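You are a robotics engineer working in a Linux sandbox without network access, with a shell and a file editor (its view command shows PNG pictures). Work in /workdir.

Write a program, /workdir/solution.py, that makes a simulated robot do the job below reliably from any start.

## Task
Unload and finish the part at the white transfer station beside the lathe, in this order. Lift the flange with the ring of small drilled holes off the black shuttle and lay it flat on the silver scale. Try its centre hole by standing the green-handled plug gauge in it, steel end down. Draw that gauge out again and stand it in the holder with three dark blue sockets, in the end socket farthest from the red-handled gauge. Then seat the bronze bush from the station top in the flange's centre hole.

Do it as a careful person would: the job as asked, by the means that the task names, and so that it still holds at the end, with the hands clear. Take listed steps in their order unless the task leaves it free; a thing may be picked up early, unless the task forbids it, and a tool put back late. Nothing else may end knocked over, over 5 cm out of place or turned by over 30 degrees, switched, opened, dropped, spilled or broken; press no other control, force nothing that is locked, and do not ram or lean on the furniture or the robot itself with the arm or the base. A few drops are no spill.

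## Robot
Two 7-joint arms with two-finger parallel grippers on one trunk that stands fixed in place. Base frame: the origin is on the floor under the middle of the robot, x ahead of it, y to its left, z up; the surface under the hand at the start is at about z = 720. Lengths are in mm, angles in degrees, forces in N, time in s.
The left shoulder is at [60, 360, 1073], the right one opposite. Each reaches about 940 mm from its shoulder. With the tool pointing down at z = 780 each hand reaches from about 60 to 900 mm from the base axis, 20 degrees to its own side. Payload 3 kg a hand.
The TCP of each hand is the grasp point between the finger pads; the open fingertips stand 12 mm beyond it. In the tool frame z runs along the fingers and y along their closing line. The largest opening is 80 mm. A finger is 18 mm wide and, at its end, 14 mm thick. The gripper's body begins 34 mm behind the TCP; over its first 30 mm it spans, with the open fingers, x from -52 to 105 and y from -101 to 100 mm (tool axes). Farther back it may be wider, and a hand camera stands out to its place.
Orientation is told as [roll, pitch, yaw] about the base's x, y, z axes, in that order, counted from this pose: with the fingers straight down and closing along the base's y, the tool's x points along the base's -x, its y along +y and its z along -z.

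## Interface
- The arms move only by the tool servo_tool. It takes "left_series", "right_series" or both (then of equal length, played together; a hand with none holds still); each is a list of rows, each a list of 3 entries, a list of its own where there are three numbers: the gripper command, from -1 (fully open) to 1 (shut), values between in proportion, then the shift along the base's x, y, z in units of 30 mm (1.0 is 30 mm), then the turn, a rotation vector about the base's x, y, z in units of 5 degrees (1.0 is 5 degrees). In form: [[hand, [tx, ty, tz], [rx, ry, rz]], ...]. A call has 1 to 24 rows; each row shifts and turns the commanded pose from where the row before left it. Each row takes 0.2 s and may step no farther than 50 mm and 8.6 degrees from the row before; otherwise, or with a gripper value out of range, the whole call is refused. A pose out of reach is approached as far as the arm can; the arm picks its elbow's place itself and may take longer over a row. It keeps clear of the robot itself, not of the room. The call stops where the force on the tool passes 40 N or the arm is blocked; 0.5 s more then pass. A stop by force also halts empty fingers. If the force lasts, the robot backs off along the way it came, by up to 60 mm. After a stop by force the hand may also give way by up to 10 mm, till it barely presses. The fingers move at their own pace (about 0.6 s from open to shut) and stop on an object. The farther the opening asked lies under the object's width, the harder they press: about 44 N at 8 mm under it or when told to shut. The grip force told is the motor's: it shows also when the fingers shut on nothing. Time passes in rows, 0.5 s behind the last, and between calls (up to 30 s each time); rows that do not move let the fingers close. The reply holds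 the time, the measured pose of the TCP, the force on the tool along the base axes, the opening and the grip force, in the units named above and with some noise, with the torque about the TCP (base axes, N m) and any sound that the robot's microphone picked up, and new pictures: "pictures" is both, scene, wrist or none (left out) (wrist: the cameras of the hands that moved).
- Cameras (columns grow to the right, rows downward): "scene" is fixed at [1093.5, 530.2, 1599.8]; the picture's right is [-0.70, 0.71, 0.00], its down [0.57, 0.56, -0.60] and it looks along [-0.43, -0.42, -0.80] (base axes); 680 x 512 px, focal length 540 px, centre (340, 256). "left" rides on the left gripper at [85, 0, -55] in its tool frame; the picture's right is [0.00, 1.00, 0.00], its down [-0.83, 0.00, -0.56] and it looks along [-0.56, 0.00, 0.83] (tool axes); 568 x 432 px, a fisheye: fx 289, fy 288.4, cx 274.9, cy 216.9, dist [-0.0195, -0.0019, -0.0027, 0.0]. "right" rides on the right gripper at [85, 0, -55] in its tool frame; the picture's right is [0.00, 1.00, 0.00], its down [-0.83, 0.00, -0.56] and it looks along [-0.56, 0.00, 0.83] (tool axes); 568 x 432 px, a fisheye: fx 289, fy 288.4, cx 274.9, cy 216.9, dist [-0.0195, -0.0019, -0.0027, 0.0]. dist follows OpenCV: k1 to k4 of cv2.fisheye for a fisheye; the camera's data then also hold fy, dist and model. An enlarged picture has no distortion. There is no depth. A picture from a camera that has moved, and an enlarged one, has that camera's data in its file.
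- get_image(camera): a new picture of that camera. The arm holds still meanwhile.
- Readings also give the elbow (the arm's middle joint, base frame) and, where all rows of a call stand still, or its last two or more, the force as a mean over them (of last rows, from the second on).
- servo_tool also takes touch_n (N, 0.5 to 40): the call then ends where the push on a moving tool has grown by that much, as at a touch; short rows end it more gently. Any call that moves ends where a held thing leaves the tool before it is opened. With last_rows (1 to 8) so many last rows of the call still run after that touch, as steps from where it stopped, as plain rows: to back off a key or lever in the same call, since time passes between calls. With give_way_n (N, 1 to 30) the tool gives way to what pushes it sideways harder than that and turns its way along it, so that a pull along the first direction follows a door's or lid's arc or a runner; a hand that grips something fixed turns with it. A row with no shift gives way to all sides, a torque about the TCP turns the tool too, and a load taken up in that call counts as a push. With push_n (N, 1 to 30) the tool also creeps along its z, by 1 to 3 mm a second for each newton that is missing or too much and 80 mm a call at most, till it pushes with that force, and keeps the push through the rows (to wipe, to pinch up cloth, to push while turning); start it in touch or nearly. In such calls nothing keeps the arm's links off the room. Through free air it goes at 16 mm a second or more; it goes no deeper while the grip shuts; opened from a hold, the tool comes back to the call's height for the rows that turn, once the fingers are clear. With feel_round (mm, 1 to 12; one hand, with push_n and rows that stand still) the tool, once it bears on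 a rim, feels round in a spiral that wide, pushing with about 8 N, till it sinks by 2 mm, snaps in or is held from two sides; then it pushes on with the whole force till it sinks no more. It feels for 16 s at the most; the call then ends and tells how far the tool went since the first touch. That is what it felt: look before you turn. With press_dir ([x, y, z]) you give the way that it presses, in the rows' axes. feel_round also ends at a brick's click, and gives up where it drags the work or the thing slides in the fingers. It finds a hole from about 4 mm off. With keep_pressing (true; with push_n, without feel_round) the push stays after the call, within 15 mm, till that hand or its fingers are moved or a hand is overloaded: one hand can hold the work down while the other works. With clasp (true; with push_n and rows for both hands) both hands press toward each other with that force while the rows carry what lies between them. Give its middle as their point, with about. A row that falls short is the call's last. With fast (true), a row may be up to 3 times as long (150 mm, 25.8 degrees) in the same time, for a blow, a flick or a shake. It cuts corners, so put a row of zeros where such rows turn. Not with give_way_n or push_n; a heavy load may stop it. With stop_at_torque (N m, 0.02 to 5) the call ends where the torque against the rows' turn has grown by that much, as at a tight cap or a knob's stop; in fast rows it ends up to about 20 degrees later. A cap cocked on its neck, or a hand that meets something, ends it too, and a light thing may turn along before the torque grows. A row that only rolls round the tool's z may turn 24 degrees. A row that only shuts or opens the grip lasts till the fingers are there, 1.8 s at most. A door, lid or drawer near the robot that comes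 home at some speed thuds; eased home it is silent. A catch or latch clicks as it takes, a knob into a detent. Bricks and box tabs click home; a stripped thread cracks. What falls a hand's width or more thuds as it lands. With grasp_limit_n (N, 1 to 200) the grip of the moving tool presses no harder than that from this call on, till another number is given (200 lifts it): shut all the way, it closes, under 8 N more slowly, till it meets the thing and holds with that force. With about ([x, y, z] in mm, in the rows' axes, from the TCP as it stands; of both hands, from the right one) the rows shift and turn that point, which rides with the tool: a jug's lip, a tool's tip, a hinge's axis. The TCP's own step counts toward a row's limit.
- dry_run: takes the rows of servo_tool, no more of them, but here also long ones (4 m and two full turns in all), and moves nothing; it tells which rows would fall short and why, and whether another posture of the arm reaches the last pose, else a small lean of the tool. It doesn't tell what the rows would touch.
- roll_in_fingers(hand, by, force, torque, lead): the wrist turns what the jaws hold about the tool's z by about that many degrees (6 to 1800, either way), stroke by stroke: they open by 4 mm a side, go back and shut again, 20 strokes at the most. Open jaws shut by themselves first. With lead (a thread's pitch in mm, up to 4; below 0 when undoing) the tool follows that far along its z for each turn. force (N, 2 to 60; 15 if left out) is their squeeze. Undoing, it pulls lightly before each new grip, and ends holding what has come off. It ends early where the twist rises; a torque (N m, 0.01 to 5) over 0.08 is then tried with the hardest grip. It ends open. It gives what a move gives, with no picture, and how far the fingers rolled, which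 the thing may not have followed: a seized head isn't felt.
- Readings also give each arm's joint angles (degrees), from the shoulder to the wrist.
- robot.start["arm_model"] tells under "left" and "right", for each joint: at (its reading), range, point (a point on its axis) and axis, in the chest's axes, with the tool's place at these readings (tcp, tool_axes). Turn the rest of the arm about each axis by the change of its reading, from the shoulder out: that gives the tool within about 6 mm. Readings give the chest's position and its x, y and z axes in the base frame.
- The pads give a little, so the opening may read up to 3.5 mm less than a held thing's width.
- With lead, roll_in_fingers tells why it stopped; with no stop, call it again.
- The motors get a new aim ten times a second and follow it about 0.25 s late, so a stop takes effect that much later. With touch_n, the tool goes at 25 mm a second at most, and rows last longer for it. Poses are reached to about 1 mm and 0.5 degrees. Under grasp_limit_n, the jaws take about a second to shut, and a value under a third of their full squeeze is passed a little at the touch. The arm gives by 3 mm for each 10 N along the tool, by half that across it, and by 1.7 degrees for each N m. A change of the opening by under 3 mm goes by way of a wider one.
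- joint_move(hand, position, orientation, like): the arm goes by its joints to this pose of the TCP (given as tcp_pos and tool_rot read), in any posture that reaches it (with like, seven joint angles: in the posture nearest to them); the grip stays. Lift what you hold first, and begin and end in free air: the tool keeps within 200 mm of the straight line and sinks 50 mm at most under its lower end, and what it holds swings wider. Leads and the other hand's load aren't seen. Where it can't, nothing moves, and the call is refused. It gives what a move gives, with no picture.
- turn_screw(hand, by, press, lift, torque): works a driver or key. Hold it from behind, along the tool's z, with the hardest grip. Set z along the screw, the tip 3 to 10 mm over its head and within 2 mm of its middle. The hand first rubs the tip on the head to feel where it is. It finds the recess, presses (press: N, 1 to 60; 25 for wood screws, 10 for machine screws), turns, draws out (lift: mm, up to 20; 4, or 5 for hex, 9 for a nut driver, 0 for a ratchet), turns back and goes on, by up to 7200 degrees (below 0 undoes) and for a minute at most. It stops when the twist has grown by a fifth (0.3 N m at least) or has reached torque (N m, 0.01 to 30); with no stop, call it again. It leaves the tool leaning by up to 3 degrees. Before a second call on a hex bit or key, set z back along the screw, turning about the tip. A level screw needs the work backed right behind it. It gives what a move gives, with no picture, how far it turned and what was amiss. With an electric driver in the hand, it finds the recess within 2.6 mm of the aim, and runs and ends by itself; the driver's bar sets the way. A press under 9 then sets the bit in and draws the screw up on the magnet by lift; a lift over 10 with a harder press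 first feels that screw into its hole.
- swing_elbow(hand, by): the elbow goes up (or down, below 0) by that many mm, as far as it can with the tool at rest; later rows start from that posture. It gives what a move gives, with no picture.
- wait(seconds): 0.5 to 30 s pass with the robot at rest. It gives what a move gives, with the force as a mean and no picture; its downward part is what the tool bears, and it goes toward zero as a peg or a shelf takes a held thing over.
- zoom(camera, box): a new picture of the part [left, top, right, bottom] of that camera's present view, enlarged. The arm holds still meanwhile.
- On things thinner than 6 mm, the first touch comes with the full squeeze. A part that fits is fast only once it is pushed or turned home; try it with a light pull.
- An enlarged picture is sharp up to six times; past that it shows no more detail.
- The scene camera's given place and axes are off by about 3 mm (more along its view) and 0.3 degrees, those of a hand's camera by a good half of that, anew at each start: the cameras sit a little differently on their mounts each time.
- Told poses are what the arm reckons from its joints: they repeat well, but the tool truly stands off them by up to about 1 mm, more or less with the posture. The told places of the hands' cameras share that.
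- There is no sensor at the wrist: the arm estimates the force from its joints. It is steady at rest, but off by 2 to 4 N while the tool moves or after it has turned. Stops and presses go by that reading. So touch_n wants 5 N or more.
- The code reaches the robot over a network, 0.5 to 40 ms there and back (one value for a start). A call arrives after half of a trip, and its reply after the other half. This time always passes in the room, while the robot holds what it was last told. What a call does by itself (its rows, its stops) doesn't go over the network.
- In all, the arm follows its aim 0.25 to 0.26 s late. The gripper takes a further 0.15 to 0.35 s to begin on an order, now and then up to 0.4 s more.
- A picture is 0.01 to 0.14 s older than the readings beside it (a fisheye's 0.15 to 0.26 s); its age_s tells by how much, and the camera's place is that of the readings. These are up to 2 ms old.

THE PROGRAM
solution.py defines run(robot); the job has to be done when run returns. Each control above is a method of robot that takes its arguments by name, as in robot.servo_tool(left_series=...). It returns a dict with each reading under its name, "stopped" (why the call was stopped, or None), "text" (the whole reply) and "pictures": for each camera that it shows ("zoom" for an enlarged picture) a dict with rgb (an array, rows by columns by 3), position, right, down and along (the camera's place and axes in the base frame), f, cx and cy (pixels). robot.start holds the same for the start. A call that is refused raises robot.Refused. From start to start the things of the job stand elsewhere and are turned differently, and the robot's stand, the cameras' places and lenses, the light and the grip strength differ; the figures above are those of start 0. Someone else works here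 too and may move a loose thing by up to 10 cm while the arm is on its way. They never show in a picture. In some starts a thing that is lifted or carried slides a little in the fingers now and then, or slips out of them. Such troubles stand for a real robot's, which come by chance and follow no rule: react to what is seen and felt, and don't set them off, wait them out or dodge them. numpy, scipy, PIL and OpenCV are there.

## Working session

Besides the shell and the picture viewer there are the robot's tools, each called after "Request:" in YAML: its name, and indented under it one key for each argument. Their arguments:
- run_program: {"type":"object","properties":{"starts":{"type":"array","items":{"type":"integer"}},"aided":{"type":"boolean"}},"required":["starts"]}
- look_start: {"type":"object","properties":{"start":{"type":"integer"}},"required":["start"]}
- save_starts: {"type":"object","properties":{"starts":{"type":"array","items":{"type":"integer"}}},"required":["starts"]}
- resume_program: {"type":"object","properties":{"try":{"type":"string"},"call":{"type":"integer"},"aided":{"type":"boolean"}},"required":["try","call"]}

Start 0 reads:
clock: 0.0
left_tcp_pos: [481.7, 281.1, 1105.2]
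left_tool_rot: [0.0, 0.0, 0.0]
left_contact_force: [0.0, 0.0, 0.0]
left_moment: [0.0, 0.0, 0.0]
left_width: 80.2
left_gripper_force: 0.0
left_joint angles: [4.0, -22.2, 6.0, 136.7, 2.5, 65.4, 8.5]
left_elbow: [16.0, 353.9, 1396.9]
right_tcp_pos: [582.5, -114.4, 1075.2]
right_tool_rot: [0.0, 0.0, 0.1]
right_contact_force: [0.0, 0.0, 0.0]
right_moment: [0.0, 0.0, 0.0]
right_width: 80.2
right_gripper_force: 0.0
right_joint angles: [20.5, 4.8, 4.8, 111.9, -0.4, 63.2, 25.4]
right_elbow: [159.1, -314.9, 1381.1]
chest position: [0.0, 0.0, 1073.1]
chest axes: [[1.0, 0.0004, 0.0], [-0.0004, 1.0, 0.0], [0.0, 0.0, 1.0]]
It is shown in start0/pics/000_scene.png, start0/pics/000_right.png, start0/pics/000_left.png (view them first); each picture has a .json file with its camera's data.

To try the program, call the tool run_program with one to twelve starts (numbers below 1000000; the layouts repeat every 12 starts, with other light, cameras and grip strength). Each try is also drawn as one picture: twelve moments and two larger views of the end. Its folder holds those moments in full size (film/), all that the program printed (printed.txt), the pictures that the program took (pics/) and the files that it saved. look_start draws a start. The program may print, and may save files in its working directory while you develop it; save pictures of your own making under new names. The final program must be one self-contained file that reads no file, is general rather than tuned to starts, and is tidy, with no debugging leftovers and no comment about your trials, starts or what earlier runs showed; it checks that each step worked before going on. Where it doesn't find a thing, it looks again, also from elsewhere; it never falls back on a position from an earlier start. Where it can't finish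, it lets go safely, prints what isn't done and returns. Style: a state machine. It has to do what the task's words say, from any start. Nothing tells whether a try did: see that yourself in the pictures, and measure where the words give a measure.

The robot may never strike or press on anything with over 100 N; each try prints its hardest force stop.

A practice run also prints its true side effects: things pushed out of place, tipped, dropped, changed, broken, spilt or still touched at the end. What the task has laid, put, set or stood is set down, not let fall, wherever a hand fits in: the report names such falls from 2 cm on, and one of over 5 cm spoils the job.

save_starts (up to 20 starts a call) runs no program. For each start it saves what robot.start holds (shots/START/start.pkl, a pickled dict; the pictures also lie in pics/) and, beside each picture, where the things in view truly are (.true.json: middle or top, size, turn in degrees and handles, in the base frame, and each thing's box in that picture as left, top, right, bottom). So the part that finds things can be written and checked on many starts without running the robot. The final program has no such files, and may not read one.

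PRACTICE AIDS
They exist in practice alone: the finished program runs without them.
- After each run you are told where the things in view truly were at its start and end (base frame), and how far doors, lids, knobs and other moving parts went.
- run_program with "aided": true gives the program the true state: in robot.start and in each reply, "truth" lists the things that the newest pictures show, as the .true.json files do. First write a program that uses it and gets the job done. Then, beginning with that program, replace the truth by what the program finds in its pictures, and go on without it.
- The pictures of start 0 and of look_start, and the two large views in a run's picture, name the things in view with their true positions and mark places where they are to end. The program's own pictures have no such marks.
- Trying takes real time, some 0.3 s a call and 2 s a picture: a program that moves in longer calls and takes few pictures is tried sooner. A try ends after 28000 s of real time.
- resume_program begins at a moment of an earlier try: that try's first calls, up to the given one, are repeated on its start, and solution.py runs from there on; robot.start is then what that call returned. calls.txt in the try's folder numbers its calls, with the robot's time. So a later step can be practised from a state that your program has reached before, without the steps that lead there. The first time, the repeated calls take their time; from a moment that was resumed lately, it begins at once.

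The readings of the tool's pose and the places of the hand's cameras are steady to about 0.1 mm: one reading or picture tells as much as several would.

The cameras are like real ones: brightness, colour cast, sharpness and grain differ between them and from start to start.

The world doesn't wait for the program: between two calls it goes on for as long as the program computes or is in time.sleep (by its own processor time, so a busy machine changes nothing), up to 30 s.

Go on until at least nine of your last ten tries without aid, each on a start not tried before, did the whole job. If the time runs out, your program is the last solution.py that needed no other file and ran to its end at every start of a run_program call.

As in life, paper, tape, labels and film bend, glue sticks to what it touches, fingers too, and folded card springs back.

```bash
cd /workdir; ls -laR . | head -50; cat start0/pics/*.json; nproc; free -g; python3 -c "import cv2, scipy, numpy; print(cv2.__version__, scipy.__version__, numpy.__version__)"; python3 --version
```

```text
.:
total 16
drwxr-xr-x  4 agent agent 4096 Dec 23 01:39 .
drwxr-xr-x 22 root  root  4096 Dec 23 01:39 ..
drwxr-xr-x  2 agent agent 4096 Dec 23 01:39 pics
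drwxr-xr-x  3 agent agent 4096 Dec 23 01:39 start0

./pics:
total 8
drwxr-xr-x 2 agent agent 4096 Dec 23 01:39 .
drwxr-xr-x 4 agent agent 4096 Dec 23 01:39 ..

./start0:
total 12
drwxr-xr-x 3 agent agent 4096 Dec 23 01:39 .
drwxr-xr-x 4 agent agent 4096 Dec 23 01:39 ..
drwxr-xr-x 2 agent agent 4096 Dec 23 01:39 pics

./start0/pics:
total 1160
drwxr-xr-x 2 agent agent   4096 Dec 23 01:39 .
drwxr-xr-x 3 agent agent   4096 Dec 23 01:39 ..
-rw-r--r-- 1 agent agent    269 Jan  1  1970 000_left.json
-rw-r--r-- 1 agent agent 330450 Jan  1  1970 000_left.png
-rw-r--r-- 1 agent agent    267 Jan  1  1970 000_right.json
-rw-r--r-- 1 agent agent 304781 Jan  1  1970 000_right.png
-rw-r--r-- 1 agent agent    197 Jan  1  1970 000_scene.json
-rw-r--r-- 1 agent agent 526728 Jan  1  1970 000_scene.png
{"position": [397.3, 280.3, 1159.3], "right": [-0.0002, 1.0, 0.0008], "down": [0.8264, -0.0002, 0.5631], "along": [0.5631, 0.0008, -0.8264], "f": 289.0, "cx": 274.9, "cy": 216.9, "fy": 288.4, "dist": [-0.0195, -0.0019, -0.0027, 0.0], "model": "fisheye", "age_s": 0.234}{"position": [497.1, -115.0, 1129.3], "right": [-0.0014, 1.0, 0.001], "down": [0.8268, 0.0006, 0.5626], "along": [0.5626, 0.0016, -0.8268], "f": 289.0, "cx": 274.9, "cy": 216.9, "fy": 288.4, "dist": [-0.0195, -0.0019, -0.0027, 0.0], "model": "fisheye", "age_s": 0.16}{"position": [1093.5, 530.2, 1599.8], "right": [-0.6992, 0.7149, 0.0], "down": [0.5735, 0.5609, -0.5971], "along": [-0.4269, -0.4175, -0.8021], "f": 540.2, "cx": 340.0, "cy": 256.0, "age_s": 0.118}2
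               total        used        free      shared  buff/cache   available
Mem:               3           0           3           0           0           3
Swap:              0           0           0
4.12.0 1.16.1 2.3.5
Python 3.13.15
```

View /workdir/start0/pics/000_scene.png

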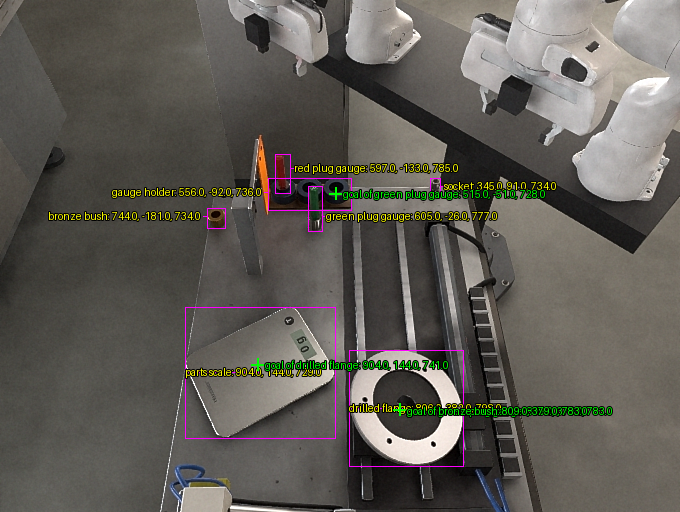

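View /workdir/start0/pics/000_right.png

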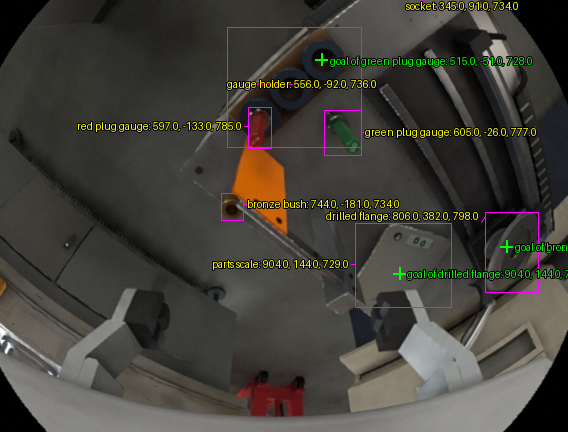

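View /workdir/start0/pics/000_left.png

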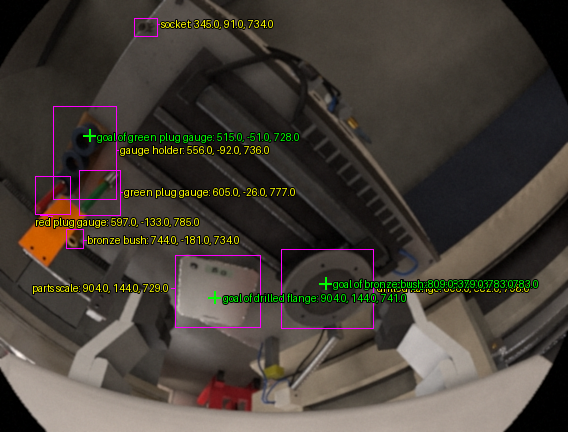

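Request:
save_starts:
  starts: [0,1,2,3,4,5,6,7,8,9,10,11,12,13,14,15,16,17,18,19]

```text
shots/0: start.pkl, pics/000_scene.true.json, pics/000_right.true.json, pics/000_left.true.json
shots/1: start.pkl, pics/000_scene.true.json, pics/000_right.true.json, pics/000_left.true.json
shots/2: start.pkl, pics/000_scene.true.json, pics/000_right.true.json, pics/000_left.true.json
shots/3: start.pkl, pics/000_scene.true.json, pics/000_right.true.json, pics/000_left.true.json
shots/4: start.pkl, pics/000_scene.true.json, pics/000_right.true.json, pics/000_left.true.json
shots/5: start.pkl, pics/000_scene.true.json, pics/000_right.true.json, pics/000_left.true.json
shots/6: start.pkl, pics/000_scene.true.json, pics/000_right.true.json, pics/000_left.true.json
shots/7: start.pkl, pics/000_scene.true.json, pics/000_right.true.json, pics/000_left.true.json
shots/8: start.pkl, pics/000_scene.true.json, pics/000_right.true.json, pics/000_left.true.json
shots/9: start.pkl, pics/000_scene.true.json, pics/000_right.true.json, pics/000_left.true.json
shots/10: start.pkl, pics/000_scene.true.json, pics/000_right.true.json, pics/000_left.true.json
shots/11: start.pkl, pics/000_scene.true.json, pics/000_right.true.json, pics/000_left.true.json
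shots/12: start.pkl, pics/000_scene.true.json, pics/000_right.true.json, pics/000_left.true.json
shots/13: start.pkl, pics/000_scene.true.json, pics/000_right.true.json, pics/000_left.true.json
shots/14: start.pkl, pics/000_scene.true.json, pics/000_right.true.json, pics/000_left.true.json
shots/15: start.pkl, pics/000_scene.true.json, pics/000_right.true.json, pics/000_left.true.json
shots/16: start.pkl, pics/000_scene.true.json, pics/000_right.true.json, pics/000_left.true.json
shots/17: start.pkl, pics/000_scene.true.json, pics/000_right.true.json, pics/000_left.true.json
shots/18: start.pkl, pics/000_scene.true.json, pics/000_right.true.json, pics/000_left.true.json
shots/19: start.pkl, pics/000_scene.true.json, pics/000_right.true.json, pics/000_left.true.json
```

```bash
cd /workdir; ls -la shots/0 shots/0/pics; cat shots/0/pics/000_scene.true.json; python3 -c "
import pickle, pprint, numpy as np
d=pickle.load(open('shots/0/start.pkl','rb'))
for k,v in d.items():
    if k=='pictures':
        for c,p in v.items():
            print(c,{a:(b if a!='rgb' else b.shape) for a,b in p.items()})
    else:
        print(k); pprint.pprint(v,width=200)
"
```

```text
shots/0:
total 2476
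drwxr-xr-x  3 agent agent    4096 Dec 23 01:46 .
drwxr-xr-x 22 agent agent    4096 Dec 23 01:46 ..
drwxr-xr-x  2 agent agent    4096 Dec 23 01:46 pics
-rw-r--r--  1 agent agent 2521546 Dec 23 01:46 start.pkl

shots/0/pics:
total 1176
drwxr-xr-x 2 agent agent   4096 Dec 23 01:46 .
drwxr-xr-x 3 agent agent   4096 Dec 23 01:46 ..
-rw-r--r-- 1 agent agent    269 Jan  1  1970 000_left.json
-rw-r--r-- 1 agent agent 327281 Jan  1  1970 000_left.png
-rw-r--r-- 1 agent agent   1421 Jan  1  1970 000_left.true.json
-rw-r--r-- 1 agent agent    267 Jan  1  1970 000_right.json
-rw-r--r-- 1 agent agent 301161 Jan  1  1970 000_right.png
-rw-r--r-- 1 agent agent   1428 Jan  1  1970 000_right.true.json
-rw-r--r-- 1 agent agent    197 Jan  1  1970 000_scene.json
-rw-r--r-- 1 agent agent 540468 Jan  1  1970 000_scene.png
-rw-r--r-- 1 agent agent   1429 Jan  1  1970 000_scene.true.json
{"time_s": 0.0, "things": [{"name": "drilled flange", "centre": [806.0, 382.0, 798.0], "size": [180.0, 180.0, 32.0], "yaw": -45.0, "tilt": 15, "foot_top_z": [760.0, 836.0], "box": [349, 350, 463, 466]}, {"name": "parts scale", "centre": [904.0, 144.0, 729.0], "size": [170.0, 220.0, 18.0], "yaw": -105.0, "tilt": 0, "foot_top_z": [720.0, 738.0], "box": [185, 307, 335, 438]}, {"name": "green plug gauge", "centre": [605.0, -26.0, 777.0], "size": [30.0, 30.0, 115.0], "yaw": 162.0, "tilt": 0, "foot_top_z": [720.0, 835.0], "box": [308, 186, 322, 231]}, {"name": "drilled flange bore", "top": [809.0, 379.0, 783.0], "size": [30.0, 30.0], "yaw": 11.0}, {"name": "left gauge socket", "top": [515.0, -51.0, 728.0], "size": [33.0, 33.0], "yaw": -45.0}, {"name": "bronze bush", "centre": [744.0, -181.0, 734.0], "size": [36.0, 36.0, 28.0], "yaw": 104.0, "tilt": 0, "foot_top_z": [720.0, 748.0], "box": [207, 208, 225, 228]}, {"name":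 "red plug gauge", "centre": [597.0, -133.0, 785.0], "size": [30.0, 30.0, 115.0], "yaw": -46.0, "tilt": 0, "foot_top_z": [728.0, 843.0], "box": [275, 154, 290, 193]}, {"name": "gauge holder", "centre": [556.0, -92.0, 736.0], "size": [180.0, 70.0, 33.0], "yaw": -45.0, "tilt": 0, "foot_top_z": [720.0, 753.0], "box": [268, 178, 351, 210]}, {"name": "socket", "centre": [345.0, 91.0, 734.0], "size": [19.0, 18.0, 28.0], "yaw": -45.0, "tilt": 0, "foot_top_z": [720.0, 748.0], "box": [430, 178, 440, 193]}]}stopped
None
text
('clock: 0.0\n'
 'left_tcp_pos: [481.7, 281.1, 1105.2]\n'
 'left_tool_rot: [0.0, 0.0, 0.0]\n'
 'left_contact_force: [0.0, 0.0, 0.0]\n'
 'left_moment: [0.0, 0.0, 0.0]\n'
 'left_width: 80.2\n'
 'left_gripper_force: 0.0\n'
 'left_joint angles: [4.0, -22.2, 6.0, 136.7, 2.5, 65.4, 8.5]\n'
 'left_elbow: [16.0, 353.9, 1396.9]\n'
 'right_tcp_pos: [582.5, -114.4, 1075.2]\n'
 'right_tool_rot: [0.0, 0.0, 0.1]\n'
 'right_contact_force: [0.0, 0.0, 0.0]\n'
 'right_moment: [0.0, 0.0, 0.0]\n'
 'right_width: 80.2\n'
 'right_gripper_force: 0.0\n'
 'right_joint angles: [20.5, 4.8, 4.8, 111.9, -0.4, 63.2, 25.4]\n'
 'right_elbow: [159.1, -314.9, 1381.1]\n'
 'chest position: [0.0, 0.0, 1073.1]\n'
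 'chest axes: [[1.0, 0.0004, 0.0], [-0.0004, 1.0, 0.0], [0.0, 0.0, 1.0]]')
clock
0.0
left_tcp_pos
[481.7, 281.1, 1105.2]
left_tool_rot
[0.0, 0.0, 0.0]
left_contact_force
[0.0, 0.0, 0.0]
left_moment
[0.0, 0.0, 0.0]
left_width
80.2
left_gripper_force
0.0
left_joint angles
[4.0, -22.2, 6.0, 136.7, 2.5, 65.4, 8.5]
left_elbow
[16.0, 353.9, 1396.9]
right_tcp_pos
[582.5, -114.4, 1075.2]
right_tool_rot
[0.0, 0.0, 0.1]
right_contact_force
[0.0, 0.0, 0.0]
right_moment
[0.0, 0.0, 0.0]
right_width
80.2
right_gripper_force
0.0
right_joint angles
[20.5, 4.8, 4.8, 111.9, -0.4, 63.2, 25.4]
right_elbow
[159.1, -314.9, 1381.1]
chest position
[0.0, 0.0, 1073.1]
chest axes
[[1.0, 0.0004, 0.0], [-0.0004, 1.0, 0.0], [0.0, 0.0, 1.0]]
scene {'position': array([1093.5,  530.2, 1599.8]), 'right': array([-0.6992,  0.7149,  0.    ]), 'down': array([ 0.5735,  0.5609, -0.5971]), 'along': array([-0.4269, -0.4175, -0.8021]), 'f': 540.2, 'cx': 340.0, 'cy': 256.0, 'age_s': 0.118, 'rgb': (512, 680, 3)}
right {'position': array([ 497.1, -115. , 1129.3]), 'right': array([-0.0014,  1.    ,  0.001 ]), 'down': array([8.268e-01, 6.000e-04, 5.626e-01]), 'along': array([ 0.5626,  0.0016, -0.8268]), 'f': 289.0, 'cx': 274.9, 'cy': 216.9, 'fy': 288.4, 'dist': array([-0.0195, -0.0019, -0.0027,  0.    ]), 'model': 'fisheye', 'age_s': 0.16, 'rgb': (432, 568, 3)}
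left {'position': array([ 397.3,  280.3, 1159.3]), 'right': array([-2.e-04,  1.e+00,  8.e-04]), 'down': array([ 8.264e-01, -2.000e-04,  5.631e-01]), 'along': array([ 5.631e-01,  8.000e-04, -8.264e-01]), 'f': 289.0, 'cx': 274.9, 'cy': 216.9, 'fy': 288.4, 'dist': array([-0.0195, -0.0019, -0.0027,  0.    ]), 'model': 'fisheye', 'age_s': 0.234, 'rgb': (432, 568, 3)}
arm_model
{'left': {'at': [3.99, -22.23, 6.03, 136.68, 2.48, 65.42, 8.53],
          'axis': [[0.0, 0.0, -1.0], [0.0697, 0.9976, 0.0], [0.3774, -0.0264, -0.9257], [0.1662, 0.9853, 0.0397], [-0.8996, 0.135, 0.4153], [0.1486, 0.9889, 0.0003], [-0.0008, -0.0002, 1.0]],
          'point': [[60.0, 360.0, 0.0], [60.0, 360.0, 0.0], [-59.3, 368.3, 292.5], [15.9, 354.4, 323.6], [394.7, 293.9, 239.0], [394.7, 293.9, 239.0], [481.8, 280.9, 132.1]],
          'range': [[-164.0, 164.0], [-99.0, 99.0], [-164.0, 164.0], [6.0, 174.0], [-164.0, 164.0], [-33.0, 179.0], [-209.0, 119.0]],
          'slides': [False, False, False, False, False, False, False],
          'tcp': [481.8, 280.9, 32.1],
          'tool_axes': [[-1.0, 0.0003, -0.0008], [0.0003, 1.0, 0.0002], [0.0008, 0.0002, -1.0]]},
 'right': {'at': [20.47, 4.84, 4.82, 111.87, -0.43, 63.24, 25.43],
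           'axis': [[0.0, 0.0, 1.0], [-0.3497, 0.9369, 0.0], [0.0791, 0.0295, 0.9964], [-0.4269, 0.9043, 0.0071], [0.8066, 0.3843, -0.4492], [-0.4299, 0.9029, 0.0004], [0.0008, 0.0008, -1.0]],
           'point': [[60.0, -360.0, 0.0], [60.0, -360.0, 0.0], [85.0, -350.7, 314.9], [159.3, -315.5, 307.9], [502.8, -152.6, 209.1], [502.8, -152.6, 209.1], [582.3, -114.7, 102.2]],
           'range': [[-164.0, 164.0], [-99.0, 99.0], [-164.0, 164.0], [6.0, 174.0], [-164.0, 164.0], [-33.0, 179.0], [-209.0, 119.0]],
           'slides': [False, False, False, False, False, False, False],
           'tcp': [582.4, -114.6, 2.2],
           'tool_axes': [[-1.0, -0.0006, -0.0008], [-0.0006, 1.0, 0.0008], [0.0008, 0.0008, -1.0]]}}
```

```bash
cd /workdir; mkdir -p dev; python3 -c "
import pickle, numpy as np, cv2
for n,rng in enumerate([range(0,6),range(6,12)]):
    ims=[]
    for s in rng:
        d=pickle.load(open(f'shots/{s}/start.pkl','rb'))
        im=d['pictures']['scene']['rgb'][:,:,::-1].copy()
        cv2.putText(im,str(s),(10,30),0,1,(0,255,255),2)
        ims.append(im)
    cv2.imwrite(f'dev/m{n}.png',np.vstack([np.hstack(ims[:3]),np.hstack(ims[3:])]))
"
```

```text
(no output)
```

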